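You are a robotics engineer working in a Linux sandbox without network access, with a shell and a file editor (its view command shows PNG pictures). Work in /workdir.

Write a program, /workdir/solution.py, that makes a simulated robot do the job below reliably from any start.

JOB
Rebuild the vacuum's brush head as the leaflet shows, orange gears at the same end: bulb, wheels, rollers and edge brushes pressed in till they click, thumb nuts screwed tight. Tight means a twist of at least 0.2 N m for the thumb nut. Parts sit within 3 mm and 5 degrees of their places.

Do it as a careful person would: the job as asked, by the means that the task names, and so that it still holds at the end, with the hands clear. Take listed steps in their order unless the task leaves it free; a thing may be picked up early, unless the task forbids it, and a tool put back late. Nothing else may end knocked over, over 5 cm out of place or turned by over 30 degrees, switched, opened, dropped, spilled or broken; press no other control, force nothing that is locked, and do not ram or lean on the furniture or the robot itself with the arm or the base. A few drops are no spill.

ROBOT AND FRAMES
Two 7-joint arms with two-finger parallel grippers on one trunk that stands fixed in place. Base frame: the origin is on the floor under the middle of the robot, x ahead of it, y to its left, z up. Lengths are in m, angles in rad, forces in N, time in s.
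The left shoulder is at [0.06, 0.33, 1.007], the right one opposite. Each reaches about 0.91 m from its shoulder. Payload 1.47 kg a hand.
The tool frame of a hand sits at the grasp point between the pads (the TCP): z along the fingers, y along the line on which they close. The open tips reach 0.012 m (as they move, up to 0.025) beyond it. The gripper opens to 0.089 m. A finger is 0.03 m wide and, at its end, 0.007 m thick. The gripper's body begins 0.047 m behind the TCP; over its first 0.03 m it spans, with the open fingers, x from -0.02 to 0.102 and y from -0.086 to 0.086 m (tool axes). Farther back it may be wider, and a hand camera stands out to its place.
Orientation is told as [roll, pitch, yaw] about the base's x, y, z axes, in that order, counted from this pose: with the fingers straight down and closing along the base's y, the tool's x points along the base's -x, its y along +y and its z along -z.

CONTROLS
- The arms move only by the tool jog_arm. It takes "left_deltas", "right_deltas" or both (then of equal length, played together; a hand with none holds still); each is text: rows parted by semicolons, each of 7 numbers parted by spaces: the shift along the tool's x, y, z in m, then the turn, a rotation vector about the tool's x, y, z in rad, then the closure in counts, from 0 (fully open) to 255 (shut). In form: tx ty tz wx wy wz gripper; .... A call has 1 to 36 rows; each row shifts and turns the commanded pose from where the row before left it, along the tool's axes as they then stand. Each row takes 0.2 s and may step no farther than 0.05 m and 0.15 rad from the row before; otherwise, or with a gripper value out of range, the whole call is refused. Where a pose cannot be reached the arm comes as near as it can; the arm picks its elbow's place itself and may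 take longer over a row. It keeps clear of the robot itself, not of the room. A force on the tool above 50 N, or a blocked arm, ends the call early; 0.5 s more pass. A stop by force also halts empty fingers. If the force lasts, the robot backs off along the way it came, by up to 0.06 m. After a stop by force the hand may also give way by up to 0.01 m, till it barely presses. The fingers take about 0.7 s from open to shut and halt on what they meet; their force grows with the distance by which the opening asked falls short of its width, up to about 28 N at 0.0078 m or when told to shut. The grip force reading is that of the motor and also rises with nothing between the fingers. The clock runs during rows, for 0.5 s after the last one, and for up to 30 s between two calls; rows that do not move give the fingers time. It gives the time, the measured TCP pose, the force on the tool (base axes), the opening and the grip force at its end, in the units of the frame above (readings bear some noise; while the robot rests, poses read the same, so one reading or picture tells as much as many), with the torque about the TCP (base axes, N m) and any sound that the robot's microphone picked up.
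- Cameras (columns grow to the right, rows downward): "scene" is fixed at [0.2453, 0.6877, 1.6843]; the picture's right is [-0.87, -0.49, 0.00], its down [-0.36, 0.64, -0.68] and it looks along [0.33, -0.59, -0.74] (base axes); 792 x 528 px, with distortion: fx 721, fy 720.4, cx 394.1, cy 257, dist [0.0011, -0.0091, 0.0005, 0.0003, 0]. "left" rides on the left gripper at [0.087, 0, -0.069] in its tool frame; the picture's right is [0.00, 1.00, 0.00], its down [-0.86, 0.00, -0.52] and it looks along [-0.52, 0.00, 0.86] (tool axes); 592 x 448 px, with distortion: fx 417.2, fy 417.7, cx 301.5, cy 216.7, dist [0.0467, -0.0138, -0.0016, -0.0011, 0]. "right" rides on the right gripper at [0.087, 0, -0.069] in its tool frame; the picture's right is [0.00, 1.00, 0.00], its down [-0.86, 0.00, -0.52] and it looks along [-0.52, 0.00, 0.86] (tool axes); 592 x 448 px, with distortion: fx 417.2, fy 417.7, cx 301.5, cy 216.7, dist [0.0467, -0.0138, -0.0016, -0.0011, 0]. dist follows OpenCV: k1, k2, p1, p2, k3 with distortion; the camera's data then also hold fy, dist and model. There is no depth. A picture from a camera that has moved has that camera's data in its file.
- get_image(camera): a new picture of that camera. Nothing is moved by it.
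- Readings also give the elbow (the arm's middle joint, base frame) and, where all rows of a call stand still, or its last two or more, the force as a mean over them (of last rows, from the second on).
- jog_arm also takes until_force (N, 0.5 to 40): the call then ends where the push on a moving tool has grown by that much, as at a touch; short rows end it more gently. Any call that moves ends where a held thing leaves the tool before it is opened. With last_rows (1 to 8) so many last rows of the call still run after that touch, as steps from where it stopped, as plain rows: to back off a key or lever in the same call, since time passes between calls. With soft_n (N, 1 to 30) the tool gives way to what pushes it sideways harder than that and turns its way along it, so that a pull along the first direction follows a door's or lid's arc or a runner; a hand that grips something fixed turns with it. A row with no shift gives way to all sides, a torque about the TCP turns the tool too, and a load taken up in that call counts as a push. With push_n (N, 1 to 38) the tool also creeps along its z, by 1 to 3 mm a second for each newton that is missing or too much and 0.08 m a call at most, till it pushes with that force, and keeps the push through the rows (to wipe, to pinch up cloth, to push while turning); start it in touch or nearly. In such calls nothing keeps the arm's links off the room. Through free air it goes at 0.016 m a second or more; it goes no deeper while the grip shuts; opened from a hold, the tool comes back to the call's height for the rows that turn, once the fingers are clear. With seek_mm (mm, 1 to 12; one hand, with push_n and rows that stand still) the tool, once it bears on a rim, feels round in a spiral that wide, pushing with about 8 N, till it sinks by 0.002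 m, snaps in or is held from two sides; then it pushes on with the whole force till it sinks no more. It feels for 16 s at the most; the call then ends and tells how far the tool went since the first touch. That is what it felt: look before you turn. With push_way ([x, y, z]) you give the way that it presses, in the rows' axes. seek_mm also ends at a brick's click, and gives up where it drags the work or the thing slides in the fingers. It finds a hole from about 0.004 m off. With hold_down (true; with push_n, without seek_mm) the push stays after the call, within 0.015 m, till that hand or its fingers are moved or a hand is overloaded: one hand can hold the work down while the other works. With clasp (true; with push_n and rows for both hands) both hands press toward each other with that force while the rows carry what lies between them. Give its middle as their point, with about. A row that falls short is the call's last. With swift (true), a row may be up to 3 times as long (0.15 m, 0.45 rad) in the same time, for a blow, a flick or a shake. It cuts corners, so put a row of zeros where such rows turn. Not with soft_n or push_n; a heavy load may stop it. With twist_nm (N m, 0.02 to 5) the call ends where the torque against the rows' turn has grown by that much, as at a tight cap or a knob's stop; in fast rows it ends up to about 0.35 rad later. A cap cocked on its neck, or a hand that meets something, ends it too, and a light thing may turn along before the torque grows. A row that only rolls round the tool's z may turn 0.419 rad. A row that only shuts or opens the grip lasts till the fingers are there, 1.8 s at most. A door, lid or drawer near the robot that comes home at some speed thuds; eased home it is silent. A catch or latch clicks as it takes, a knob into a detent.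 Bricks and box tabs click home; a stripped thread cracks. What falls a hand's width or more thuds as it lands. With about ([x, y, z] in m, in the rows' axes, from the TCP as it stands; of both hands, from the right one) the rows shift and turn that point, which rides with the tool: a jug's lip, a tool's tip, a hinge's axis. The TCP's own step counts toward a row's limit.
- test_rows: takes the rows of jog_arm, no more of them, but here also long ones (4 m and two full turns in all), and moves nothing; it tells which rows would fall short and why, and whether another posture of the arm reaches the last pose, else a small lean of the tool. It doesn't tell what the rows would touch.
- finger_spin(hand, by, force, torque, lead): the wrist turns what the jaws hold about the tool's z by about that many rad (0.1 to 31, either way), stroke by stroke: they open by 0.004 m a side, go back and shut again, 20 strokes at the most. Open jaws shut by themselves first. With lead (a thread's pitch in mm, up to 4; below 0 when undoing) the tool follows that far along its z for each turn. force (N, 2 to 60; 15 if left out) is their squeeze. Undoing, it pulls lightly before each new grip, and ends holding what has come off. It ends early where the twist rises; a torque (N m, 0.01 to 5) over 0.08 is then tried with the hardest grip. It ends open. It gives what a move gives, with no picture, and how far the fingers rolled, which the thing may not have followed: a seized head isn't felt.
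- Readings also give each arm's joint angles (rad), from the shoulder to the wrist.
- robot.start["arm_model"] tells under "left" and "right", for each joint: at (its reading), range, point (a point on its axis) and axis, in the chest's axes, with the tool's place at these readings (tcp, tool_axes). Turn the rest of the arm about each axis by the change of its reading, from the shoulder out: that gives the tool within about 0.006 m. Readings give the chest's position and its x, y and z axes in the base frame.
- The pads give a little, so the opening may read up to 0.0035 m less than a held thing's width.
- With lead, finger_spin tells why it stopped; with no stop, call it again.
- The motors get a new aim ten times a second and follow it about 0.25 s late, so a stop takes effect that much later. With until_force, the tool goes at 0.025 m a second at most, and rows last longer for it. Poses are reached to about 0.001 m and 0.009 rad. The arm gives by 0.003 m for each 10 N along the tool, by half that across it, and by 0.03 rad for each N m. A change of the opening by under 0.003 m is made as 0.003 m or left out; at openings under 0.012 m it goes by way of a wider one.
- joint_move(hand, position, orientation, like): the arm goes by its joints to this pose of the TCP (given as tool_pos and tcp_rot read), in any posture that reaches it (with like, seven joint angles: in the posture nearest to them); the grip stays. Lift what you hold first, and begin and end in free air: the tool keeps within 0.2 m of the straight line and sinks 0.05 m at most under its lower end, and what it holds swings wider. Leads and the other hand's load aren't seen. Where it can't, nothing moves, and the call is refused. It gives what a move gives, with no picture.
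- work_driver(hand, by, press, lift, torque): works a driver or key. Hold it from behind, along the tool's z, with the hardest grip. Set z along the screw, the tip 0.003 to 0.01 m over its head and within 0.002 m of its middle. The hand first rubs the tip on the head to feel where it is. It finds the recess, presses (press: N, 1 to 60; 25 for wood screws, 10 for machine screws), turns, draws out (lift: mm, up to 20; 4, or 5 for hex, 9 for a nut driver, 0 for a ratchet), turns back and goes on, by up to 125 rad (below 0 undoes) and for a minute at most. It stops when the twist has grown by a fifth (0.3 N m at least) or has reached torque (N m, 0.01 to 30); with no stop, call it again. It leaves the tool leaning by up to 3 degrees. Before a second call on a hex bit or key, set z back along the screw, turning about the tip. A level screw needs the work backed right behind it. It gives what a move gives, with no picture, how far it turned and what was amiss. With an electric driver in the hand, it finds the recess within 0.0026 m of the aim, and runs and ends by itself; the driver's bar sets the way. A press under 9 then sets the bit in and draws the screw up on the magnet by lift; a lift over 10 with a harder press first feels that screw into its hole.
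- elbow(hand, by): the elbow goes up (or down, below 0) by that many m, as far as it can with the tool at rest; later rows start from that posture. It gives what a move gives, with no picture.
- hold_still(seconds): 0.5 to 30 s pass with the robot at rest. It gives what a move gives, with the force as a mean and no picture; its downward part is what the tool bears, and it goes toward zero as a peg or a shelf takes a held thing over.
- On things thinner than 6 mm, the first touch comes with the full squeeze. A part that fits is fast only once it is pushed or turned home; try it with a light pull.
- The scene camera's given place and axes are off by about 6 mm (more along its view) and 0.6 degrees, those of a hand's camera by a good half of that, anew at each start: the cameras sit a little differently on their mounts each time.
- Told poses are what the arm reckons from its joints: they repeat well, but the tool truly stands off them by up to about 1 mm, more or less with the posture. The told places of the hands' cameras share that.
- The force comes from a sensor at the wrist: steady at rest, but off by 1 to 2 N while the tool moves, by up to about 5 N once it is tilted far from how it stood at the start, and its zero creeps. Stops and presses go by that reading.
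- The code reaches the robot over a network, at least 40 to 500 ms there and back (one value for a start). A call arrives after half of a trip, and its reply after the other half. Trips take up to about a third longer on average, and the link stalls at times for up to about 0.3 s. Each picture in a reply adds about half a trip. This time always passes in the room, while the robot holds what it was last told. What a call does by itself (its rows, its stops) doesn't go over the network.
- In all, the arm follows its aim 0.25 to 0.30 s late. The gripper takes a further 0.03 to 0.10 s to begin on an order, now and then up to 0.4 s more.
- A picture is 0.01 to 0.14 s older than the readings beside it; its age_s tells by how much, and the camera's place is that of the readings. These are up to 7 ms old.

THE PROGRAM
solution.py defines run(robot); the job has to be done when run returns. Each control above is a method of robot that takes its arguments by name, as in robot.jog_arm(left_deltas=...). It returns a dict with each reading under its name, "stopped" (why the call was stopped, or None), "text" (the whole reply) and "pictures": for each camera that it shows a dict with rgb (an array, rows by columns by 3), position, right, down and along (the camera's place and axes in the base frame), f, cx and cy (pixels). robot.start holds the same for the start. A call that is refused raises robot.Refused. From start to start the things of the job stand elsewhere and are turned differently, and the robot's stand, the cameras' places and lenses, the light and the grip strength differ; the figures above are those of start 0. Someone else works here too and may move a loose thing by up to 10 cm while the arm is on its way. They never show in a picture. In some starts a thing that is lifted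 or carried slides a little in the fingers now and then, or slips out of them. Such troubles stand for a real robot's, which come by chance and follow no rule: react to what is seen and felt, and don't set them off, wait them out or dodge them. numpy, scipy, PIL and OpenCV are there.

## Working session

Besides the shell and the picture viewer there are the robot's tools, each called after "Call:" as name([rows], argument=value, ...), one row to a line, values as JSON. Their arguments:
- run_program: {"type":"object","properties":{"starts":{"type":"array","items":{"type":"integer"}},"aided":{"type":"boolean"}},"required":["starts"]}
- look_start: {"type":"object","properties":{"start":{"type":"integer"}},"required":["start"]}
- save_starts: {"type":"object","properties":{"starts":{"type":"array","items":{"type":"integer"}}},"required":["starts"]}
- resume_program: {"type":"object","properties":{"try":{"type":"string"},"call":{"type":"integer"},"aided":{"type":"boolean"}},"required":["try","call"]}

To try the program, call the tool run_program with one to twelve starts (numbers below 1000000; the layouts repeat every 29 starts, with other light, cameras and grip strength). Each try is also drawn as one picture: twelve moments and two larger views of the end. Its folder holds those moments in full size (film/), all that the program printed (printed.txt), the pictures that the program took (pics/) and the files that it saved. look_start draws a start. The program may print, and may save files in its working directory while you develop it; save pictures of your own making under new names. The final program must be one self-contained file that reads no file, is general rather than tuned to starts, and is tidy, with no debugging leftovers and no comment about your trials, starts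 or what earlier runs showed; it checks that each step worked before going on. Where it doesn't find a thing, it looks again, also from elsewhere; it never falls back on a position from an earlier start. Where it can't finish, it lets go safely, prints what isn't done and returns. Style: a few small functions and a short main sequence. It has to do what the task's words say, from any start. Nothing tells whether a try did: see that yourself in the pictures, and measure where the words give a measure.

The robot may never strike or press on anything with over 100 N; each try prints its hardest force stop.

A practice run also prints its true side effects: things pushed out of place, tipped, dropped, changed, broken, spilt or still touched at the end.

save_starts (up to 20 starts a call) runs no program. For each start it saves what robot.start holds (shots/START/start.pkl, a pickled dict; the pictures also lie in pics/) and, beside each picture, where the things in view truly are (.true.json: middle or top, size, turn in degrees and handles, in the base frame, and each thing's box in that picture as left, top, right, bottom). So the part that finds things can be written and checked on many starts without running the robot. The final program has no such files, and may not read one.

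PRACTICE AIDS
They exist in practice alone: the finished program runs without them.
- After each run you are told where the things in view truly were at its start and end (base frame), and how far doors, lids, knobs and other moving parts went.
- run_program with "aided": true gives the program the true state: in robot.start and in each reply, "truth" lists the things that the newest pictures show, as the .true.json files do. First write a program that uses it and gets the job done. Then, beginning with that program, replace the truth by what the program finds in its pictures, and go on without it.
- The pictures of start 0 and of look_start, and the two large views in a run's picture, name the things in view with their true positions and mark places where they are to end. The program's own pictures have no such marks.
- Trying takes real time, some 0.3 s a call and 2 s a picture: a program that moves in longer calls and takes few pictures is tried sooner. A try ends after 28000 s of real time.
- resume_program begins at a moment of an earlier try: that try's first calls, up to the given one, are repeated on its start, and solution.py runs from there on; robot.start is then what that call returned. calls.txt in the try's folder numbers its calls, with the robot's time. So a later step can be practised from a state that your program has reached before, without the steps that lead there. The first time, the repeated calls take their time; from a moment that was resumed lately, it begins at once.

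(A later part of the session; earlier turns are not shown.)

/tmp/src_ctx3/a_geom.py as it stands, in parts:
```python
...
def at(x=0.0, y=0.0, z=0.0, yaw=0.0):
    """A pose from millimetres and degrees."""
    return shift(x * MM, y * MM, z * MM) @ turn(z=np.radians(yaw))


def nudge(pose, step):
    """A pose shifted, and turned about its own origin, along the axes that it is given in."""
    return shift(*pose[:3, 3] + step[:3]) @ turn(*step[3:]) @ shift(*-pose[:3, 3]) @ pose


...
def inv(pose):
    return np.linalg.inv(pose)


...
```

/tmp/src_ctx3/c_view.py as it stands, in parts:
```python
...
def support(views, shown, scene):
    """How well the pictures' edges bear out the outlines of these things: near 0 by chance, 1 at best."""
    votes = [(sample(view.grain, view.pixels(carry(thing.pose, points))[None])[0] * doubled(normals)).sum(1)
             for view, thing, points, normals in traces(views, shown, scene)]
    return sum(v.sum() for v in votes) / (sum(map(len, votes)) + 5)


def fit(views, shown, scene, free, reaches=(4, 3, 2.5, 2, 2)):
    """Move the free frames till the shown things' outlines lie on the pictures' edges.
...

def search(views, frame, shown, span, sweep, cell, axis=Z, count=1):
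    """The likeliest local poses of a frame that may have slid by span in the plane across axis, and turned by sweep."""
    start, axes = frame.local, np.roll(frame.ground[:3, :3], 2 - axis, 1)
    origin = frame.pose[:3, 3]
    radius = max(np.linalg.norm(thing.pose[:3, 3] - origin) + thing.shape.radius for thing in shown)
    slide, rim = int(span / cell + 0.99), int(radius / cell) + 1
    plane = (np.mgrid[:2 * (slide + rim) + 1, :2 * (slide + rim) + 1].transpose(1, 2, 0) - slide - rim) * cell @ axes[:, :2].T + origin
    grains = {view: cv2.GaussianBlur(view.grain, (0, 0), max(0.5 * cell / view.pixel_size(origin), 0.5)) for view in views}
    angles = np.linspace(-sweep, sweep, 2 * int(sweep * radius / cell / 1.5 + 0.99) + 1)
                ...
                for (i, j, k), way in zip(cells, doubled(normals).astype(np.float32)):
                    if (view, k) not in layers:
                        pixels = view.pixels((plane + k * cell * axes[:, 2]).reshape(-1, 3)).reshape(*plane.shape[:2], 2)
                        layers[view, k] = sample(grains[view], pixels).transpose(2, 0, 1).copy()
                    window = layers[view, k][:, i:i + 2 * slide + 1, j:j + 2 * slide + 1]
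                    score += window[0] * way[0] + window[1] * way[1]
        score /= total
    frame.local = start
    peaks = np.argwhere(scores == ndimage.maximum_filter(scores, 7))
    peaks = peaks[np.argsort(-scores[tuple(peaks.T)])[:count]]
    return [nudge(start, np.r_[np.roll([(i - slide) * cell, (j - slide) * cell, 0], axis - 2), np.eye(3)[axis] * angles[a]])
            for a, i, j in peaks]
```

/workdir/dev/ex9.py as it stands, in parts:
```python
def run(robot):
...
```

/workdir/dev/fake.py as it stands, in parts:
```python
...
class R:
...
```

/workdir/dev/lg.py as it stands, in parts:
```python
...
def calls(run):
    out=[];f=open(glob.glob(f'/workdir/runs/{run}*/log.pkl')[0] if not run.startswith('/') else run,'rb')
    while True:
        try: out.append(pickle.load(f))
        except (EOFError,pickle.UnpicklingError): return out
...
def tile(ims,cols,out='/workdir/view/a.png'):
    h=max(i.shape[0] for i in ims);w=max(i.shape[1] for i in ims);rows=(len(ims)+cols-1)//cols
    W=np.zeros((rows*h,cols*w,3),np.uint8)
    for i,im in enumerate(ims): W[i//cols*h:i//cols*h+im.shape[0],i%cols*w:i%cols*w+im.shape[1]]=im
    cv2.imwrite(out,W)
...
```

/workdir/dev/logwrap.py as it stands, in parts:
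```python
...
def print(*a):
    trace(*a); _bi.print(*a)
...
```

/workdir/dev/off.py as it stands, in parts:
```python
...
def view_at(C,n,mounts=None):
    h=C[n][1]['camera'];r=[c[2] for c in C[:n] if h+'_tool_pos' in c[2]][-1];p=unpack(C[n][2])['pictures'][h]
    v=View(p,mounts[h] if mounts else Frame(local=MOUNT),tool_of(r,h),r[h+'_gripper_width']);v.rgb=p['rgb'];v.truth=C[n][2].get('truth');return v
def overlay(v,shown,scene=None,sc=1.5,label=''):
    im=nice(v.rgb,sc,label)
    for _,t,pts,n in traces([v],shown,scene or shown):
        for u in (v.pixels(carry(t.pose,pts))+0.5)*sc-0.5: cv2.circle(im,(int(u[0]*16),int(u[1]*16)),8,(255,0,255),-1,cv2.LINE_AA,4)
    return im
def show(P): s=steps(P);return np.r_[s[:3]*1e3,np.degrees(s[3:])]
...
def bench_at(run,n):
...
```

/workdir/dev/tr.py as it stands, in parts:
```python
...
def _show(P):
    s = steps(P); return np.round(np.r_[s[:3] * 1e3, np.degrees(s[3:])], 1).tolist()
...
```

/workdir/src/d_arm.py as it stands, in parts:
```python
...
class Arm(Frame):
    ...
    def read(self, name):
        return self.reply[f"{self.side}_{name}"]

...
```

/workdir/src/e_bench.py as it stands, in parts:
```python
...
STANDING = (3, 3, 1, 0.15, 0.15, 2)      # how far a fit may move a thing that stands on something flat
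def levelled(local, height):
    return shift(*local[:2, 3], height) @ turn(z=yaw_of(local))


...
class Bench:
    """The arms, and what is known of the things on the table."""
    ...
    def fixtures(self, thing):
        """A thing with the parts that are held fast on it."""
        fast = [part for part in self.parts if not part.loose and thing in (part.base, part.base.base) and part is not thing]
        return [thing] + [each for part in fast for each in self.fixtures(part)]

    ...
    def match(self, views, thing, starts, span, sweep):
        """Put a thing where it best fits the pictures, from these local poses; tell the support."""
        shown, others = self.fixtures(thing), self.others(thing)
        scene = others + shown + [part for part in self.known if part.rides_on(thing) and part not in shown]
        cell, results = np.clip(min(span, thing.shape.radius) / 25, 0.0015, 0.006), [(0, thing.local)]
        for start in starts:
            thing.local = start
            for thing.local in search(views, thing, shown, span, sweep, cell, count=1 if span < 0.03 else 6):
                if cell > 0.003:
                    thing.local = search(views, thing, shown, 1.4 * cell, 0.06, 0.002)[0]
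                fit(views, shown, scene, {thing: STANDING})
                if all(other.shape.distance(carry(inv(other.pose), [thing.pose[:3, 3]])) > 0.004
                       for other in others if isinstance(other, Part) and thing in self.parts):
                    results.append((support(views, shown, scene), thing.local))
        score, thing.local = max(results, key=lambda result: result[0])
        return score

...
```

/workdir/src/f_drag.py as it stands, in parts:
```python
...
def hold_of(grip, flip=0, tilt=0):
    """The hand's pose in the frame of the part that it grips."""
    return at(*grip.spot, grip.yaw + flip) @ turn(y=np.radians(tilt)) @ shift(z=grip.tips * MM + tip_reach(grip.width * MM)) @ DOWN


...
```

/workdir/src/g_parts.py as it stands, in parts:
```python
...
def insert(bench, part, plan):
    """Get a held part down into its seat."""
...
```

```bash
cd /workdir && cat dev/build.sh dev/tr.py dev/logwrap.py dev/e1.py dev/ex6.py dev/ex9.py dev/brief.py dev/lg.py dev/z.py dev/off.py dev/fake.py; ls runs; nproc
```

```text
#!/bin/bash
# build.sh [extra files...]: dev build of solution.py with call logging;  build.sh final: the plain one
cd /workdir
if [ "$1" = final ]; then cat src/*.py > solution.py; else cat src/*.py dev/tr.py "$@" dev/logwrap.py > solution.py; fi
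python3 -c "import ast;ast.parse(open('/workdir/solution.py').read())" && wc -l solution.py


# ---- development only: tracing and checkpoints
def _wrap(cls, name, fmt):
    f = getattr(cls, name) if cls else globals()[name]
    def g(*a, **k):
        r = f(*a, **k); trace('    ' + name, fmt(r, *a, **k)); return r
    setattr(cls, name, g) if cls else globals().__setitem__(name, g)
def _show(P):
    s = steps(P); return np.round(np.r_[s[:3] * 1e3, np.degrees(s[3:])], 1).tolist()
def _true(p):
    T = [t for t in _TRUTH[0] or [] if p.name.split()[-1] in t['name'] and 'tray' not in t['name']]
    if not T: return ''
    t = min(T, key=lambda t: np.linalg.norm(t['centre'] - p.pose[:3, 3]))
    return 'true %s yaw %s tilt %s' % (np.round((t['centre'] - p.pose[:3, 3]) * 1e3, 1).tolist(), t['yaw'], t['tilt'])
_TRUTH = [None]
_wrap(Bench, 'match', lambda r, s, v, t, st, sp, sw: '%s span %.3f -> %.2f %s' % (t.name, sp, r, _show(t.local)) if sp != 0.018 else '.')
_wrap(Bench, 'calibrate', lambda r, s, a: (r, _show(inv(MOUNT) @ a.mount.local), _show(s.shell.local)))
_wrap(Bench, 'sees', lambda r, s, v, p: '%s %s %.2f local %s %s' % (p.name, r, support([v], [p], s.known), _show(p.local), _true(p)))
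_wrap(Bench, 'locate', lambda r, s, v, p: '%s local %s %s' % (p.name, _show(p.local), _true(p)))
_wrap(None, 'next_move', lambda r, b, p: '=== %s %s %s grasp %s open %s %s' % (p.name, r.arm.side, tuple(r.grip), _show(r.grasp @ DOWN), np.round(r.openings, 3), '' if r.site is p.seat else 'SPARE %s' % _show(r.site.local)))
def _frames(b): return [b.table, b.shell, *b.trays, *b.parts, *b.arms, *[a.mount for a in b.arms], *[p.seat for p in b.parts]]
def save(b, tag=''):
    F = _frames(b); ix = lambda f: None if f is None else [i for i, g in enumerate(F) if g is f][0]
    r = b.arms[0].robot
    st = dict(frames=[(ix(f.base), f.local, getattr(f, 'loose', None)) for f in F], known=[ix(f) for f in b.known],
              arms=[(a.aim, a.closure) for a in b.arms], start={k: v for k, v in _START[0].items() if k != 'pictures'},
              extra={k: v for k, v in b.__dict__.items() if k in ('edge', 'origins')})
    _pk.dump(st, open('state%d.pkl' % r._n, 'wb')); trace('--- state', r._n, tag)
_START = [None]
def load(robot, path):
    st = _pk.load(open(path, 'rb')); now = robot.start; robot.start = _START[0] = st['start']; b = Bench(robot); F = _frames(b)
    for f, (base, local, loose) in zip(F[:-len(b.parts)], st['frames']):
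        f.base, f.local = None if base is None else F[base], local
        if loose is not None: f.loose = loose
    b.known = [F[i] for i in st['known']]; b.__dict__.update(st['extra']); robot._n = int(path.split('state')[-1][:-4])
    for a, (aim, cl) in zip(b.arms, st['arms']):
        a.aim, a.closure = aim, cl
        if a.side + '_tool_pos' in now: a.note(now)
        else: a.local = aim
    return b
_hold = check_hold
def check_hold(b, v, p, pl):
    l0, s0 = p.local, support([v], [p], b.known); _hold(b, v, p, pl)
    trace('    check_hold %s %.2f' % (p.name, s0), '' if p.local is l0 else 'SLID %.2f %s' % (support([v], [p], b.known), np.round(np.r_[(p.local - l0)[:3, 3] * 1e3, _show(p.local @ inv(l0))[3:]], 1).tolist()), _true(p))
_wrap(None, 'lower', lambda r, p, pl: '%s HIGH %.1f' % (p.name, r * 1e3))
_wrap(None, 'rub', lambda r, p, pl, reach: '%s %.3f RUBBED %.1f' % (p.name, reach, height_of(p, pl) * 1e3))


# ---- development only: log every call
import pickle as _pk, time as _tm, builtins as _bi
_tf = []
def trace(*a):
    if not _tf: _tf.append(open('trace.txt', 'w'))
    _bi.print(*a, file=_tf[0], flush=True)
def print(*a):
    trace(*a); _bi.print(*a)
class _Log:
    def __init__(s, r):
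        s._r = r; s.start = r.start; s.Refused = r.Refused; s._n = 0; s._f = open('log.pkl', 'wb'); s._t = _tm.time()
        _pk.dump(('start', {}, s._pack(r.start)), s._f)
    def _pack(s, r):
        r = dict(r); P = {}
        for k, p in (r.get('pictures') or {}).items():
            P[k] = {**p, 'rgb': cv2.imencode('.png', p['rgb'])[1]}
        r['pictures'] = P
        return r
    def __getattr__(s, name):
        def call(**k):
            r = getattr(s._r, name)(**k); s._n += 1
            _pk.dump((name, k, s._pack(r)), s._f); s._f.flush()
            h = k.get('hand') or k.get('camera') or ('left' if 'left_deltas' in k else 'right')
            if name == 'get_image': _TRUTH[0] = r.get('truth'); trace('  #%d pic %s  real %.0f' % (s._n, h, _tm.time() - s._t)); return r
            ex = [(a, b) for a, b in r.items() if not a.startswith(('left_', 'right_', 'chest', 'text', 'truth', 'stopped', 'pictures', 'arm_model')) and a != 't' and 'allow' not in a]
            g = lambda n: r.get(h + '_' + n)
            if g('tool_pos') is None: trace('  #%d %s' % (s._n, name), r.get('text')); return r
            trace('  #%d t%.0f %s %s' % (s._n, r['t'], name[:5], h[0].upper()), {a: b for a, b in k.items() if 'deltas' not in a and a not in ('hand', 'position', 'orientation', 'like', 'push_way')} or '',
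                  np.round(np.array(g('tool_pos')) * 1e3 - [0, 0, 750], 1).tolist(), np.round(np.degrees(g('tcp_rot')), 1).tolist(), 'F', g('wrist_force'), 'T', g('ft_torque'), 'w%.1f' % (g('gripper_width') * 1e3), 'f%.0f' % g('finger_force'),
                  'q3 %.2f' % g('joint angles')[2] if abs(g('joint angles')[2]) > 0.4 else '', (r['stopped'] or '').replace('the force on the tool changed by as much as was asked','FORCE').replace('stopped in ','')[:70], ex or '')
            return r
        return call
_run = run
def run(robot):
    _START[0] = robot.start; _run(_Log(robot))
def tru(r, name):
    return [(np.round(np.array(t['centre']) * 1e3 - [0, 0, 750], 1).tolist(), t['yaw'], t['tilt']) for t in r.get('truth') or [] if name in t['name']]
def resumed(robot, path):
    b = load(robot, path)
    for a in b.arms:
        a.note(robot._r.start); a.aim = a.pose
        w = a.read('gripper_width'); a.closure = 255 if a.read('finger_force') > 10 else round(255 * np.clip(1 - w / 0.089, 0, 1))
    return b
def run(robot):
    b = Bench(robot); b.survey()
    bring_trays(b); bring_shell(b, 0.095, 0.06)
    for part in b.parts[:12]:
        if part is b.plate: bring_shell(b, 0.083, -0.07)
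        save(b, part.name)
        install(b, part)
    save(b, 'done')
def run(robot):
    b = load(robot, '/workdir/runs/013_start0/state65.pkl'); L, R = b.arms
    def trial(part, offsets):
        plan = pick(b, part)
        for o in offsets:
            line_up(b, part, plan)
            L.move(nudge(L.aim, np.array([o[0] * MM, o[1] * MM, 0, 0, 0, np.radians(o[2])]))); H = []
            for reach in 0, 0.002, 0.003, 0.004:
                if reach: rub(part, plan, reach); H.append('r%.1f' % (height_of(part, plan) * 1e3))
                H.append(round(lower(part, plan) * 1e3, 1))
                if H[-1] < 3: break
            print(part.name, o, *H); L.rise(0.05, pace=0.006)
        insert(b, part, plan); let_go(part, plan)
        if part.clicks: press(part, plan)
        print(inspect(b, part, plan))
    trial(b.parts[0], [(1.5, 0, 0), (-1, 1.5, 2)])
    trial(b.parts[1], [(2, 1, 0)])
    trial(b.parts[6], [(1.3, 0, 0), (0, 2, 0), (-0.7, 0, 1.2), (1.5, -1.5, -0.8), (-2, 0, 0)])
    trial(b.parts[2], [(0, 2, 0), (2, -1.5, 0)])
import sys,re,glob
for run in sys.argv[1:]:
  for d in sorted(glob.glob('/workdir/runs/%s*'%run)):
    print('=====',d.split('/')[-1]);line='';lastw=None
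    for l in open(d+'/trace.txt'):
        if l.startswith('--- state'):
            if 'nut on' in l: continue
            print(line);line=l.split('state')[1].strip()+':'
        elif 'check' in l:
            m=re.search(r' (-?\d\.\d\d) local.*?(true .*)?$',l);t=re.search(r'true .*?(\[.*?\]) yaw (\S+) tilt (\S+)',l);line+=' chk %s%s'%(m[1],' '+t[1].replace(' ','')+'t'+t[3] if t else '')
        elif 'in_hand' in l:
            m=re.search(r' (-?\d\.\d\d) local (\[.*?\])',l);t=re.search(r'true .*?(\[.*?\]) yaw (\S+) tilt (\S+)',l);line+=' ih %s%s'%(m[1],t[1].replace(' ','')+'t'+t[3] if t else '')
        elif 'HIGH' in l: line+=' H'+l.split()[-1]
        elif 'after seek' in l: line+=' seek%.1f'%(1e3*float(l.split()[-1]))
        elif 'snap' in l: line+=' SNAP'+re.search(r'F \[.*?, .*?, (.*?)\]',l)[1]
        elif 'heard' in l: line+=' '+re.search(r"'heard', '(.*?)'",l)[1].upper()
        elif 'passed its limit' in l: line+=' LIMIT'
        elif 'match' in l and '0.130' in l: line+=' WIDE'
        elif not l.startswith(' ') and l.strip(): line+=' >'+l.strip()[:110]
    print(line)
import pickle,cv2,numpy as np,glob,sys
def calls(run):
    out=[];f=open(glob.glob(f'/workdir/runs/{run}*/log.pkl')[0] if not run.startswith('/') else run,'rb')
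    while True:
        try: out.append(pickle.load(f))
        except (EOFError,pickle.UnpicklingError): return out
def unpack(r):
    return {**r,'pictures':{k:{**p,'rgb':cv2.imdecode(p['rgb'],1)} for k,p in r['pictures'].items()}}
def tile(ims,cols,out='/workdir/view/a.png'):
    h=max(i.shape[0] for i in ims);w=max(i.shape[1] for i in ims);rows=(len(ims)+cols-1)//cols
    W=np.zeros((rows*h,cols*w,3),np.uint8)
    for i,im in enumerate(ims): W[i//cols*h:i//cols*h+im.shape[0],i%cols*w:i%cols*w+im.shape[1]]=im
    cv2.imwrite(out,W)
def nice(rgb,sc=1,label=''):
    im=rgb.astype(np.float32);im=(255*(im/np.percentile(im,99.5)).clip(0,1)**0.75).astype(np.uint8)[...,::-1]
    im=cv2.resize(im,None,fx=sc,fy=sc,interpolation=cv2.INTER_CUBIC if sc>1 else cv2.INTER_AREA)
    cv2.putText(im,label,(4,14),0,0.5,(0,255,255),1);return im
if __name__=='__main__':  # lg.py cols scale run:n,n,n ...
    ims=[]
    for a in sys.argv[3:]:
        run,ns=a.split(':');C=calls(run+'/' if 'start' in run else run) if False else calls('/workdir/runs/'+run+'/log.pkl')
        for n in ns.split(','):
            for k,p in unpack(C[int(n)][2])['pictures'].items(): ims.append(nice(p['rgb'],float(sys.argv[2])*592/p['rgb'].shape[1],f'{run} #{n} {k}'))
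    tile(ims,int(sys.argv[1]))
import sys; sys.path.insert(0,'/workdir/dev')
from lg import *
# z.py cols scale x0,y0,x1,y1 run:n,n
ims=[];x0,y0,x1,y1=map(int,sys.argv[3].split(','))
for a in sys.argv[4:]:
    run,ns=a.split(':');C=calls('/workdir/runs/'+run+'/log.pkl')
    for n in ns.split(','):
        for k,p in unpack(C[int(n)][2])['pictures'].items(): ims.append(nice(p['rgb'][y0:y1,x0:x1],float(sys.argv[2]),f'#{n}'))
tile(ims,int(sys.argv[1]))
# offline helpers: exec this
import sys,glob,time,json
sys.path.insert(0,'/workdir/dev')
from lg import *
for _f in sorted(glob.glob('/workdir/src/*.py')): exec(compile(open(_f).read(),_f,'exec'))
np.set_printoptions(precision=2,suppress=True,linewidth=200)
def tool_of(r,h): return shift(*r[h+'_tool_pos'])@turn(*Rotation.from_euler('xyz',r[h+'_tcp_rot']).as_rotvec())@DOWN
def view_at(C,n,mounts=None):
    h=C[n][1]['camera'];r=[c[2] for c in C[:n] if h+'_tool_pos' in c[2]][-1];p=unpack(C[n][2])['pictures'][h]
    v=View(p,mounts[h] if mounts else Frame(local=MOUNT),tool_of(r,h),r[h+'_gripper_width']);v.rgb=p['rgb'];v.truth=C[n][2].get('truth');return v
def overlay(v,shown,scene=None,sc=1.5,label=''):
    im=nice(v.rgb,sc,label)
    for _,t,pts,n in traces([v],shown,scene or shown):
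        for u in (v.pixels(carry(t.pose,pts))+0.5)*sc-0.5: cv2.circle(im,(int(u[0]*16),int(u[1]*16)),8,(255,0,255),-1,cv2.LINE_AA,4)
    return im
def show(P): s=steps(P);return np.r_[s[:3]*1e3,np.degrees(s[3:])]
import pickle
def bench_at(run,n):
    st=pickle.load(open(f'/workdir/runs/{run}/state{n}.pkl','rb'))
    class R: start=st['start']
    b=Bench(R());F=[b.table, b.shell, *b.trays, *b.parts, *b.arms, *[a.mount for a in b.arms]]
    seats=[p.seat for p in b.parts]
    for f,(base,local,loose) in zip(F,st['frames']):
        f.base,f.local=None if base is None else F[base],local
        if loose is not None: f.loose=loose
    b.known=[F[i] for i in st['known']];b.__dict__.update(st['extra']);return b
def states(run): return sorted(int(f.split('state')[-1][:-4]) for f in glob.glob(f'/workdir/runs/{run}/state*.pkl'))
# replay a log offline against the current solution.py, as far as the calls agree:  fake.py run
import sys,os;sys.path.insert(0,'/workdir/dev')
from lg import *
C=calls('/workdir/runs/'+sys.argv[1]+'/log.pkl');os.makedirs('/tmp/replay',exist_ok=True);os.chdir('/tmp/replay')
class End(BaseException): pass
class R:
    start=unpack(C[0][2]);n=0
    class Refused(Exception): pass
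    def __getattr__(s,name):
        def call(**k):
            R.n+=1
            if R.n>=len(C) or C[R.n][0]!=name or (len(sys.argv)>2 and R.n>int(sys.argv[2])): print('diverged at',R.n,name,str(k)[:200]);raise End
            return unpack(C[R.n][2])
        return call
exec(compile(open('/workdir/solution.py').read(),'/workdir/solution.py','exec'))
try: run(R())
except End: pass
002_start1
004_start0
005_start0
006_start0
007_start1
007_start10
007_start2
007_start3
007_start4
007_start5
007_start6
007_start7
008_start0
008_start10
008_start3
008_start5
009_start0
010_start0
010_start3
011_start3
012_start3
013_start0
013_start1
013_start2
013_start4
014_start0
015_start0
016_start0
2
```

View /workdir/start0/pics/000_scene.png

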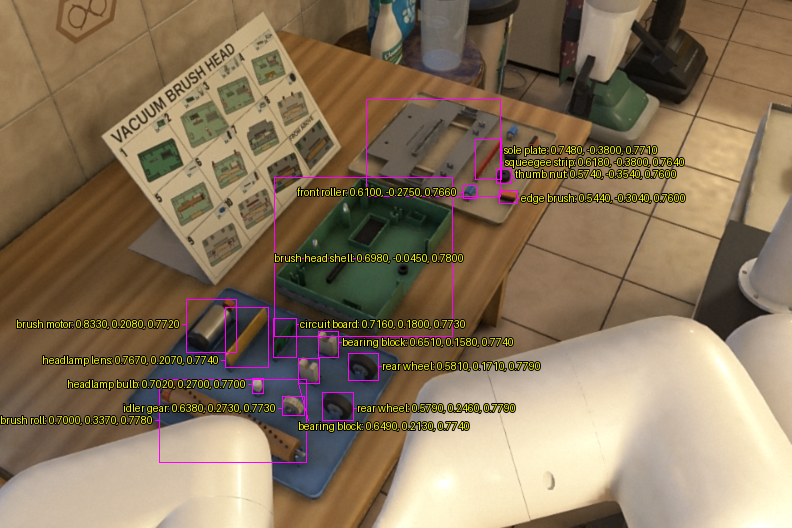

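```bash
cd /workdir && grep -n "pic\|match\|HIGH\|RUBB\|lens" runs/016_start0/trace.txt | cut -c1-170 | tail -75
```

```text
48:    match shell span 0.012 -> 0.73 [579.3, 61.7, -0.1, -0.0, 0.0, -88.2]
50:  #97 pic left  real 246
53:    lower circuit board HIGH -1.5
57:  #103 pic left  real 280
58:    match shell span 0.012 -> 0.66 [579.7, 62.0, -0.4, -0.1, 0.0, -88.3]
63:  #105 pic left  real 300
64:    match drive tray span 0.012 -> 0.65 [628.9, 363.1, -0.2, -0.1, -0.0, -90.6]
72:  #111 pic left  real 340
74:    match shell span 0.012 -> 0.71 [579.8, 61.9, -0.5, -0.1, -0.0, -88.3]
76:  #113 pic left  real 348
80:    lower bulb HIGH 8.5
83:    rub bulb 0.002 RUBBED 0.0
85:    lower bulb HIGH 0.0
89:  #122 pic left  real 434
91:    match shell span 0.012 -> 0.72 [582.8, 61.6, -0.0, -0.1, -0.1, -88.0]
93:  #124 pic left  real 443
96:    lower bulb HIGH 7.5
99:    rub bulb 0.002 RUBBED -0.4
101:    lower bulb HIGH -0.4
111:  #139 pic left  real 535
112:    match shell span 0.012 -> 0.66 [581.9, 61.4, -0.1, -0.0, -0.0, -88.2]
115:    next_move === lens left (0, 3.2, 4, (0, 0, 0)) grasp [0.0, 0.0, 29.0, 0.0, 0.0, 0.0] open [0.019 0.008] 
117:  #141 pic left  real 544
118:    match drive tray span 0.012 -> 0.60 [629.1, 362.3, -0.2, 0.1, -0.1, -90.5]
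119:    sees lens True 0.92 local [47.1, 62.0, 24.0, 0.3, 0.0, 0.0] true [0.4, 0.4, 0.0] yaw -90.0 tilt 0
120:    locate lens local [47.1, 62.0, 24.0, 0.3, 0.0, 0.0] true [0.4, 0.4, 0.0] yaw -90.0 tilt 0
126:  #147 pic left  real 587
127:    check_hold lens 0.85  true [0.2, -0.4, -0.1] yaw 92.0 tilt 0
128:    match shell span 0.012 -> 0.72 [582.4, 62.0, -0.3, 0.1, -0.0, -88.1]
130:  #149 pic left  real 596
134:    lower lens HIGH 0.3
135:lens (1.3, 0, 0) 0.3
138:  #155 pic left  real 639
139:    check_hold lens 0.85  true [-0.4, -0.7, -0.8] yaw 92.0 tilt 0
140:    match shell span 0.012 -> 0.73 [583.9, 61.6, 0.0, 0.0, -0.1, -88.2]
142:  #157 pic left  real 648
146:    lower lens HIGH 40.2
149:    rub lens 0.002 RUBBED 18.3
151:    lower lens HIGH -0.3
152:lens (0, 2, 0) 40.2 r18.3 -0.3
155:  #166 pic left  real 745
156:    check_hold lens 0.85  true [0.4, -0.3, 0.0] yaw 92.0 tilt 0
157:    match shell span 0.012 -> 0.70 [583.6, 61.7, -0.3, 0.0, -0.0, -88.8]
159:  #168 pic left  real 757
163:    lower lens HIGH 38.5
166:    rub lens 0.002 RUBBED 0.3
168:    lower lens HIGH 0.5
169:lens (-0.7, 0, 1.2) 38.5 r0.3 0.5
172:  #177 pic left  real 853
173:    check_hold lens 0.86  true [-0.2, 0.0, 0.3] yaw 91.0 tilt 0
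174:    match shell span 0.012 -> 0.71 [582.6, 62.4, -0.4, 0.0, -0.0, -88.1]
176:  #179 pic left  real 869
180:    lower lens HIGH 40.8
183:    rub lens 0.002 RUBBED 40.6
185:    lower lens HIGH 40.6
188:    rub lens 0.003 RUBBED 29.0
190:    lower lens HIGH 0.1
191:lens (1.5, -1.5, -0.8) 40.8 r40.6 40.6 r29.0 0.1
194:  #191 pic left  real 1013
195:    check_hold lens 0.85  true [-0.1, 0.0, 0.1] yaw 92.0 tilt 0
196:    match shell span 0.012 -> 0.73 [583.9, 57.8, -0.0, 0.0, -0.0, -89.5]
198:  #193 pic left  real 1023
202:    lower lens HIGH -0.3
203:lens (-2, 0, 0) -0.3
206:  #199 pic left  real 1065
207:    check_hold lens 0.86  true [0.0, 0.2, 0.0] yaw 90.0 tilt 0
208:    match shell span 0.012 -> 0.51 [581.4, 58.1, -0.4, 0.1, -0.0, -91.1]
210:  #201 pic left  real 1075
213:    lower lens HIGH 40.6
216:    rub lens 0.002 RUBBED 40.9
218:    lower lens HIGH 40.7
221:    rub lens 0.003 RUBBED 40.4
223:    lower lens HIGH 40.4
226:    rub lens 0.004 RUBBED 40.5
228:    lower lens HIGH 40.5
```

```bash
cd /workdir && cat > /tmp/t10.py <<'E'
exec(open('/workdir/dev/off.py').read())
b=bench_at('013_start0',65);C=calls('/workdir/runs/016_start0/log.pkl')
print(len(C)); 
# resumed log: index offset
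off=65
L=b.arms[0];M={'left':L.mount,'right':b.arms[1].mount}
board,bulb,lens=b.parts[0],b.parts[1],b.parts[6]
for p in board,bulb: p.base,p.local=b.shell,p.seat.local
ims=[]
for n,loc in (191,(583.9,57.8,-89.5)),(193,(583.9,57.8,-89.5)),(199,(581.4,58.1,-91.1)),(201,(581.4,58.1,-91.1)):
    v=view_at(C,n-off,M);L.local=v.tool
    lens.base=L;lens.local=inv(hold_of(lens.grips[0]))
    print([(t['name'],np.round(np.array(t['centre'])*1e3,1),t['yaw']) for t in v.truth if 'shell' in t['name']])
    b.shell.local=at(loc[0],loc[1],0,loc[2])
    ims.append(overlay(v,b.fixtures(b.shell),b.known,1.3,str(n)))
    for st in (loc,(583.9,57.8,-89.5),(581,54,-89.5)):
        print(n,st,b.match([v],b.shell,[at(st[0],st[1],0,st[2])],0.012,0.06),show(b.shell.local))
tile(ims,2)
E
python3 /tmp/t10.py
```

```text
148
[('brush head shell', array([584.,  58., 780.]), -89.0)]
191 (583.9, 57.8, -89.5) 0.7271855539582723 [583.89  57.81  -0.     0.01  -0.02 -89.53]
191 (583.9, 57.8, -89.5) 0.7271855539582723 [583.89  57.81  -0.     0.01  -0.02 -89.53]
191 (581, 54, -89.5) 0.7313594960410023 [583.91  57.92  -0.06   0.01  -0.01 -89.6 ]
[('brush head shell', array([584.,  58., 780.]), -89.0)]
193 (583.9, 57.8, -89.5) 0.6945123526941547 [584.25  57.13   0.04  -0.    -0.06 -89.6 ]
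193 (583.9, 57.8, -89.5) 0.6945123526941547 [584.25  57.13   0.04  -0.    -0.06 -89.6 ]
193 (581, 54, -89.5) 0.6931264828173905 [584.27  57.44  -0.01  -0.01  -0.06 -89.63]
[('brush head shell', array([582.,  58., 780.]), -90.0)]
199 (581.4, 58.1, -91.1) 0.7037354002238908 [582.04  57.29  -0.22   0.    -0.02 -89.8 ]
199 (583.9, 57.8, -89.5) 0.7051502008865341 [582.13  57.48  -0.24  -0.04  -0.05 -89.82]
199 (581, 54, -89.5) 0.7061521019379625 [582.11  57.3   -0.21  -0.01  -0.03 -89.79]
[('brush head shell', array([582.,  58., 780.]), -90.0)]
201 (581.4, 58.1, -91.1) 0.625125527045395 [581.69  55.55   0.26   0.09  -0.01 -89.69]
201 (583.9, 57.8, -89.5) 0.6837551014982669 [582.28  57.    -0.33  -0.08  -0.06 -89.97]
201 (581, 54, -89.5) 0.6845042562496769 [582.28  57.18  -0.34  -0.06  -0.05 -89.95]
```

View /workdir/view/a.png

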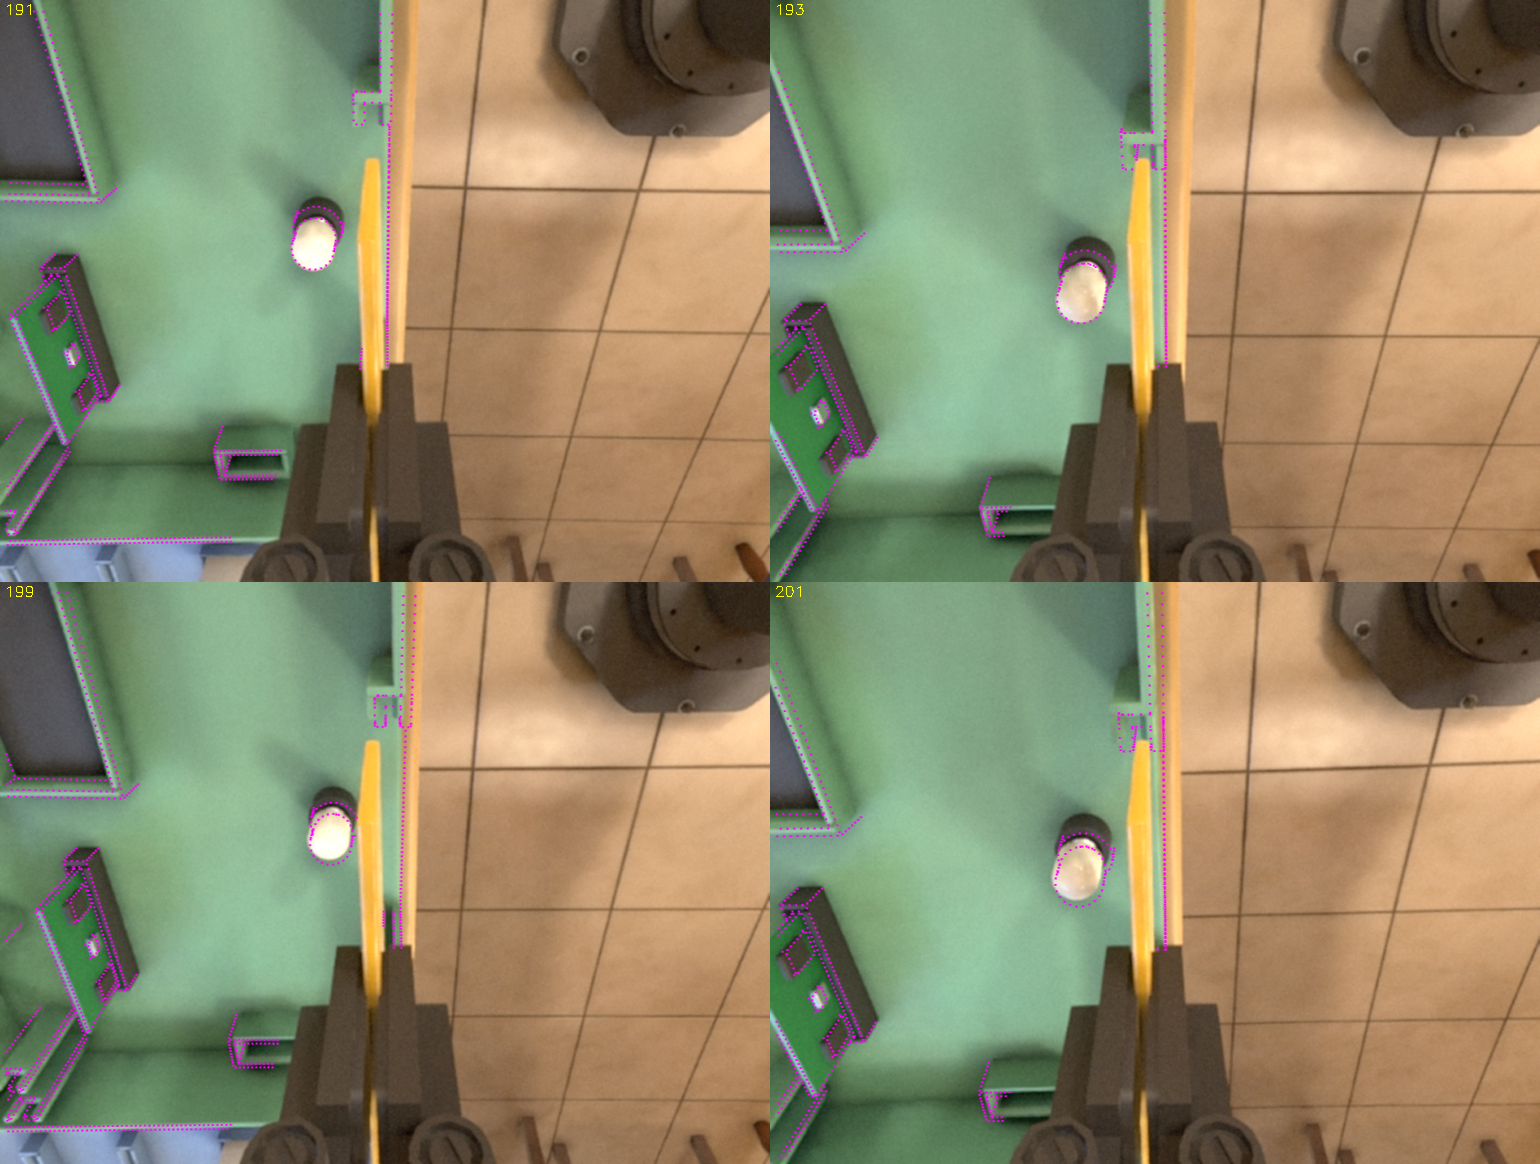

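```bash
cd /workdir && cat > /tmp/t11.py <<'E'
exec(open('/workdir/dev/off.py').read())
import re
b=bench_at('013_start0',65);C=calls('/workdir/runs/016_start0/log.pkl');off=65
L=b.arms[0];M={'left':L.mount,'right':b.arms[1].mount}
board,bulb,lens=b.parts[0],b.parts[1],b.parts[6]
for p in board,bulb: p.base,p.local=b.shell,p.seat.local
rng=np.random.default_rng(0)
def match(self, views, thing, start, span, sweep, count, size, own):
    shown, others = self.fixtures(thing), self.others(thing)
    scene = others + shown
    thing.local=start;res=[]
    global SIZE; SIZE=size
    for thing.local in [start]*own+search(views, thing, shown, span, sweep, 0.0015, count=count):
        fit(views, shown, scene, {thing: STANDING})
        res.append((support(views, shown, scene), thing.local))
    s,thing.local=max(res,key=lambda r:r[0]);return s
src=open('/workdir/src/c_view.py').read();exec(src[src.index('def search'):].replace('(scores, 7)','(scores, SIZE)'))
V=[]
for n in 147,155,157,166,168,177,179,191,193,199,201:
    v=view_at(C,n-off,M);t=[t for t in v.truth if 'shell' in t['name']][0];L.local=v.tool
    lens.base=L;lens.local=inv(hold_of(lens.grips[0]))
    match(b,[v],b.shell,at(t['centre'][0]*1e3,t['centre'][1]*1e3,0,t['yaw']),0.012,0.06,8,3,1);V.append((v,b.shell.local))
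for count,size,own in (1,7,0),(3,7,1),(3,3,1),(4,5,0):
    rng=np.random.default_rng(0);bad=0;N=0;t0=time.process_time();E=[]
    for v,ref in V:
        L.local=v.tool
        for k in range(6):
            st=levelled(nudge(ref,rng.uniform(-1,1,6)*[0.004,0.004,0,0,0,0.03]),0)
            s=match(b,[v],b.shell,st,0.012,0.06,count,size,own);d=show(inv(ref)@b.shell.local);N+=1;E.append(d)
            bad+=max(abs(d[0]),abs(d[1]))>0.8 or abs(d[5])>0.5
    print(count,size,own,bad,N,(time.process_time()-t0)/N,np.std(E,0))
E
python3 /tmp/t11.py
```

```text
1 7 0 2 66 0.8772748698636365 [0.27 0.03 0.15 0.02 0.04 0.06]
3 7 1 2 66 1.2069899317121213 [0.27 0.03 0.15 0.02 0.04 0.06]
3 3 1 2 66 1.4792781163636362 [0.27 0.03 0.15 0.02 0.04 0.06]
4 5 0 2 66 1.4086161703636366 [0.27 0.03 0.15 0.02 0.04 0.06]
```

```bash
cd /workdir && cat >> /tmp/t11.py <<'E'
E
sed -e 's/for n in 147,155,157,166,168,177,179,191,193,199,201:/for n in 199,:/' -e 's/range(6)/range(40)/' -e 's/max(abs(d\[0\]),abs(d\[1\]))>0.8/abs(d[1])>0.8/' -e 's/\[0.004,0.004,0,0,0,0.03\]/[0.003,0.002,0,0,0,0.01]/' /tmp/t11.py > /tmp/t12.py; python3 /tmp/t12.py
```

```text
1 7 0 0 40 0.69465688535 [0.09 0.03 0.07 0.01 0.02 0.02]
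3 7 1 0 40 0.9473352401749999 [0.11 0.03 0.07 0.01 0.02 0.02]
3 3 1 0 40 1.5638153722249997 [0.11 0.03 0.07 0.01 0.02 0.02]
4 5 0 0 40 1.2495615522999999 [0.09 0.03 0.07 0.01 0.02 0.02]
```

```bash
cd /workdir && cat > /tmp/t13.py <<'E'
import sys;sys.argv=['x','016_start0']
src=open('/workdir/dev/fake.py').read()
src=src.replace("try: run(R())","""
_m=Bench.match
def mm(s,v,t,st,sp,sw):
    r=_m(s,v,t,st,sp,sw)
    if t is s.shell and r<0.6:
        import builtins;P=builtins.print
        P('start',_show(st[0]),r,_show(t.local),[(p.name,_show(p.local)) for p in s.fixtures(t)])
        t.local=st[0];shown=s.fixtures(t);scene=s.others(t)+shown
        for c in search(v,t,shown,sp,sw,0.0015,count=5)+[st[0]]:
            t.local=c;s0=support(v,shown,scene);fit(v,shown,scene,{t:STANDING});P(_show(c),round(s0,2),_show(t.local),support(v,shown,scene))
        raise End
    return r
Bench.match=mm
try: run(R())""")
exec(src)
E
python3 /tmp/t13.py 2>&1 | tail -12
```

```text
circuit board (-1, 1.5, 2) 10.9 r-1.0 -1.1
True
bulb (2, 1, 0) 8.5 r0.0 0.0
True
lens (1.3, 0, 0) 0.3
lens (0, 2, 0) 40.2 r18.3 -0.3
lens (-0.7, 0, 1.2) 38.5 r0.3 0.5
lens (1.5, -1.5, -0.8) 40.8 r40.6 40.6 r29.0 0.1
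lens (-2, 0, 0) -0.3
start [584.3, 57.6, 0.0, 0.0, 0.0, -89.6] 0.5146520322445554 [581.4, 58.1, -0.4, 0.1, -0.0, -91.1] [('shell', [581.4, 58.1, -0.4, 0.1, -0.0, -91.1]), ('circuit board', [-50.1, 30.2, 23.0, 0.2, 0.5, -0.0]), ('bulb', [-0.1, -68.9, 20.2, 0.3, 0.1, -40.0])]
[581.3, 57.6, 0.0, -0.0, -0.0, -91.0] 0.52 [581.4, 58.1, -0.4, 0.1, -0.0, -91.1] 0.5146520322445554
[584.3, 57.6, 0.0, 0.0, 0.0, -89.6] 0.43 [584.4, 57.9, -0.5, -0.0, -0.1, -89.7] 0.417048882230207
```

```bash
cd /workdir && python3 - <<'E'
import re
p='src/c_view.py';s=open(p).read()
s=s.replace("ndimage.maximum_filter(scores, 7))","ndimage.maximum_filter(scores, 3 if span < 0.03 else 7))")
open(p,'w').write(s)
p='src/e_bench.py';s=open(p).read()
s=s.replace("count=1 if span < 0.03 else 6)","count=3 if span < 0.03 else 6)")
open(p,'w').write(s)
E
cat > /tmp/t14.py <<'E'
exec(open('/workdir/dev/off.py').read())
b=bench_at('013_start0',65);C=calls('/workdir/runs/016_start0/log.pkl');off=65
L=b.arms[0];M={'left':L.mount,'right':b.arms[1].mount}
board,bulb,lens=b.parts[0],b.parts[1],b.parts[6]
for p in board,bulb: p.base,p.local=b.shell,p.seat.local
v=view_at(C,199-off,M);L.local=v.tool;lens.base=L;lens.local=inv(hold_of(lens.grips[0]))
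rng=np.random.default_rng(1)
for k in range(25):
    st=at(584.3+rng.normal()*0.3,57.6+rng.normal()*0.3,0,-89.6+rng.normal()*0.15)
    print(round(b.match([v],b.shell,[st],0.012,0.06),2),end=' ')
E
python3 /tmp/t14.py
```

```text
0.68 0.71 0.71 0.69 0.71 0.7 0.71 0.7 0.71 0.71 0.7 0.7 0.71 0.7 0.7 0.7 0.7 0.71 0.7 0.7 0.7 0.71 0.7 0.7 0.71 
```

```bash
cd /workdir && grep -h "finge" runs/01[345]*/trace.txt | cut -c1-420 | head -24; python3 - <<'E'
import sys;sys.path.insert(0,'dev')
from lg import *
C=calls('/workdir/runs/013_start0/log.pkl')
for c in C:
    if c[0]=='finger_spin': print(c[2]['text'][-700:]);print('--')
E
```

```text
  #366 t696 finge R {'by': 31, 'force': 25, 'torque': 0.3, 'lead': 1.0} [639.1, -119.7, 82.5] [-0.2, -0.3, 20.0] F [-0.3, 0.0, -1.1] T [-0.02, -0.07, -0.01] w38.9 f0 q3 -0.48  [('fingers rolled', 20.769), ('strokes', 7)]
fingers rolled: 20.769
  #367 t758 finge R {'by': 31, 'force': 25, 'torque': 0.3, 'lead': 1.0} [639.4, -119.9, 80.4] [0.1, -0.2, 19.6] F [-0.4, -0.1, -1.0] T [-0.01, -0.08, -0.01] w38.3 f0 q3 -0.46  [('fingers rolled', 15.708), ('strokes', 6)]
fingers rolled: 15.708
  #368 t802 finge R {'by': 31, 'force': 25, 'torque': 0.3, 'lead': 1.0} [638.7, -120.2, 79.8] [0.2, -0.1, 136.1] F [0.0, -0.3, -0.8] T [0.02, -0.03, 0.0] w39.3 f0  the twist at the wrist rose to the torque asked for [('fingers rolled', 5.393), ('strokes', 5)]
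fingers rolled: 5.393
  #379 t847 finge R {'by': 31, 'force': 25, 'torque': 0.3, 'lead': 1.0} [639.5, -128.2, 87.0] [-1.1, -0.9, -157.8] F [-0.6, -0.5, 0.2] T [0.06, -0.06, 0.0] w0.0 f23  the grip shut on nothing [('stops so far', '3, the hardest at 52 N'), ('fingers rolled', 8.203), ('strokes', 3)]
fingers rolled: 8.203
  #366 t735 finge R {'by': 31, 'force': 25, 'torque': 0.3, 'lead': 1.0} [641.2, -120.8, 82.6] [0.0, -0.9, 20.1] F [-0.5, 0.1, 0.2] T [-0.02, -0.06, -0.04] w38.0 f0 q3 -0.48  [('fingers rolled', 20.769), ('strokes', 7)]
fingers rolled: 20.769
  #367 t797 finge R {'by': 31, 'force': 25, 'torque': 0.3, 'lead': 1.0} [640.4, -121.1, 80.5] [-0.8, -0.9, 19.8] F [-0.6, -0.3, 0.2] T [0.04, -0.07, -0.02] w38.0 f0 q3 -0.47  [('fingers rolled', 15.708), ('strokes', 6)]
fingers rolled: 15.708
  #368 t841 finge R {'by': 31, 'force': 25, 'torque': 0.3, 'lead': 1.0} [640.2, -120.5, 79.5] [0.4, 1.4, -170.0] F [-0.7, -0.2, 0.4] T [0.03, -0.08, -0.03] w38.0 f0  the twist at the wrist rose to the torque asked for [('fingers rolled', 6.336), ('strokes', 5)]
fingers rolled: 6.336
  #383 t739 finge R {'by': 31, 'force': 25, 'torque': 0.3, 'lead': 1.0} [688.8, -130.5, 86.7] [-0.2, -0.7, -159.9] F [0.0, -1.1, -1.0] T [0.17, 0.0, 0.0] w0.0 f23  the grip shut on nothing [('stops so far', 1), ('fingers rolled', 5.061), ('strokes', 2)]
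fingers rolled: 5.061
0.25, -0.15]
left_ft_torque: [-0.02, 0.12, 0.0]
left_gripper_width: 0.0601
left_finger_force: 0.1
left_joint angles: [-0.021, -0.339, -0.197, 2.335, -0.075, 1.145, -0.183]
left_elbow: [0.0109, 0.339, 1.2999]
right_tool_pos: [0.6391, -0.1197, 0.8325]
right_tcp_rot: [-0.003, -0.006, 0.349]
right_wrist_force: [-0.3, 0.0, -1.1]
right_mean force: [-0.35, 0.07, -1.13]
right_ft_torque: [-0.02, -0.07, -0.01]
right_gripper_width: 0.0389
right_finger_force: 0.2
right_joint angles: [0.721, 0.686, -0.478, 1.55, 0.353, 0.99, 2.932]
right_elbow: [0.2421, -0.2021, 1.204]
chest position: [-0.0002, -0.0, 1.0069]
chest axes: [[1.0, 0.0, 0.0], [0.0, 1.0, 0.0], [0.0, 0.0, 1.0]]
fingers rolled: 20.769
strokes: 7
--
5, -0.33]
left_ft_torque: [-0.02, 0.15, 0.01]
left_gripper_width: 0.0601
left_finger_force: 0.1
left_joint angles: [-0.021, -0.339, -0.197, 2.335, -0.075, 1.145, -0.183]
left_elbow: [0.0109, 0.339, 1.2999]
right_tool_pos: [0.6394, -0.1199, 0.8304]
right_tcp_rot: [0.002, -0.003, 0.342]
right_wrist_force: [-0.4, -0.1, -1.0]
right_mean force: [-0.52, -0.03, -1.07]
right_ft_torque: [-0.01, -0.08, -0.01]
right_gripper_width: 0.0383
right_finger_force: 0.1
right_joint angles: [0.705, 0.686, -0.463, 1.546, 0.347, 0.988, 2.941]
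right_elbow: [0.2439, -0.204, 1.204]
chest position: [-0.0002, -0.0, 1.0069]
chest axes: [[1.0, 0.0, 0.0], [0.0, 1.0, 0.0], [0.0, 0.0, 1.0]]
fingers rolled: 15.708
strokes: 6
--
pper_width: 0.0601
left_finger_force: 0.0
left_joint angles: [-0.021, -0.339, -0.197, 2.335, -0.075, 1.145, -0.183]
left_elbow: [0.0109, 0.339, 1.2999]
right_tool_pos: [0.6387, -0.1202, 0.8298]
right_tcp_rot: [0.003, -0.002, 2.375]
right_wrist_force: [0.0, -0.3, -0.8]
right_mean force: [-0.06, -0.16, -0.96]
right_ft_torque: [0.02, -0.03, 0.0]
right_gripper_width: 0.0393
right_finger_force: 0.1
right_joint angles: [0.414, 0.639, -0.084, 1.55, 0.059, 0.96, 1.079]
right_elbow: [0.26, -0.2469, 1.2109]
chest position: [-0.0002, -0.0, 1.0069]
chest axes: [[1.0, 0.0, 0.0], [0.0, 1.0, 0.0], [0.0, 0.0, 1.0]]
fingers rolled: 5.393
strokes: 5
stopped: the twist at the wrist rose to the torque asked for
--
```

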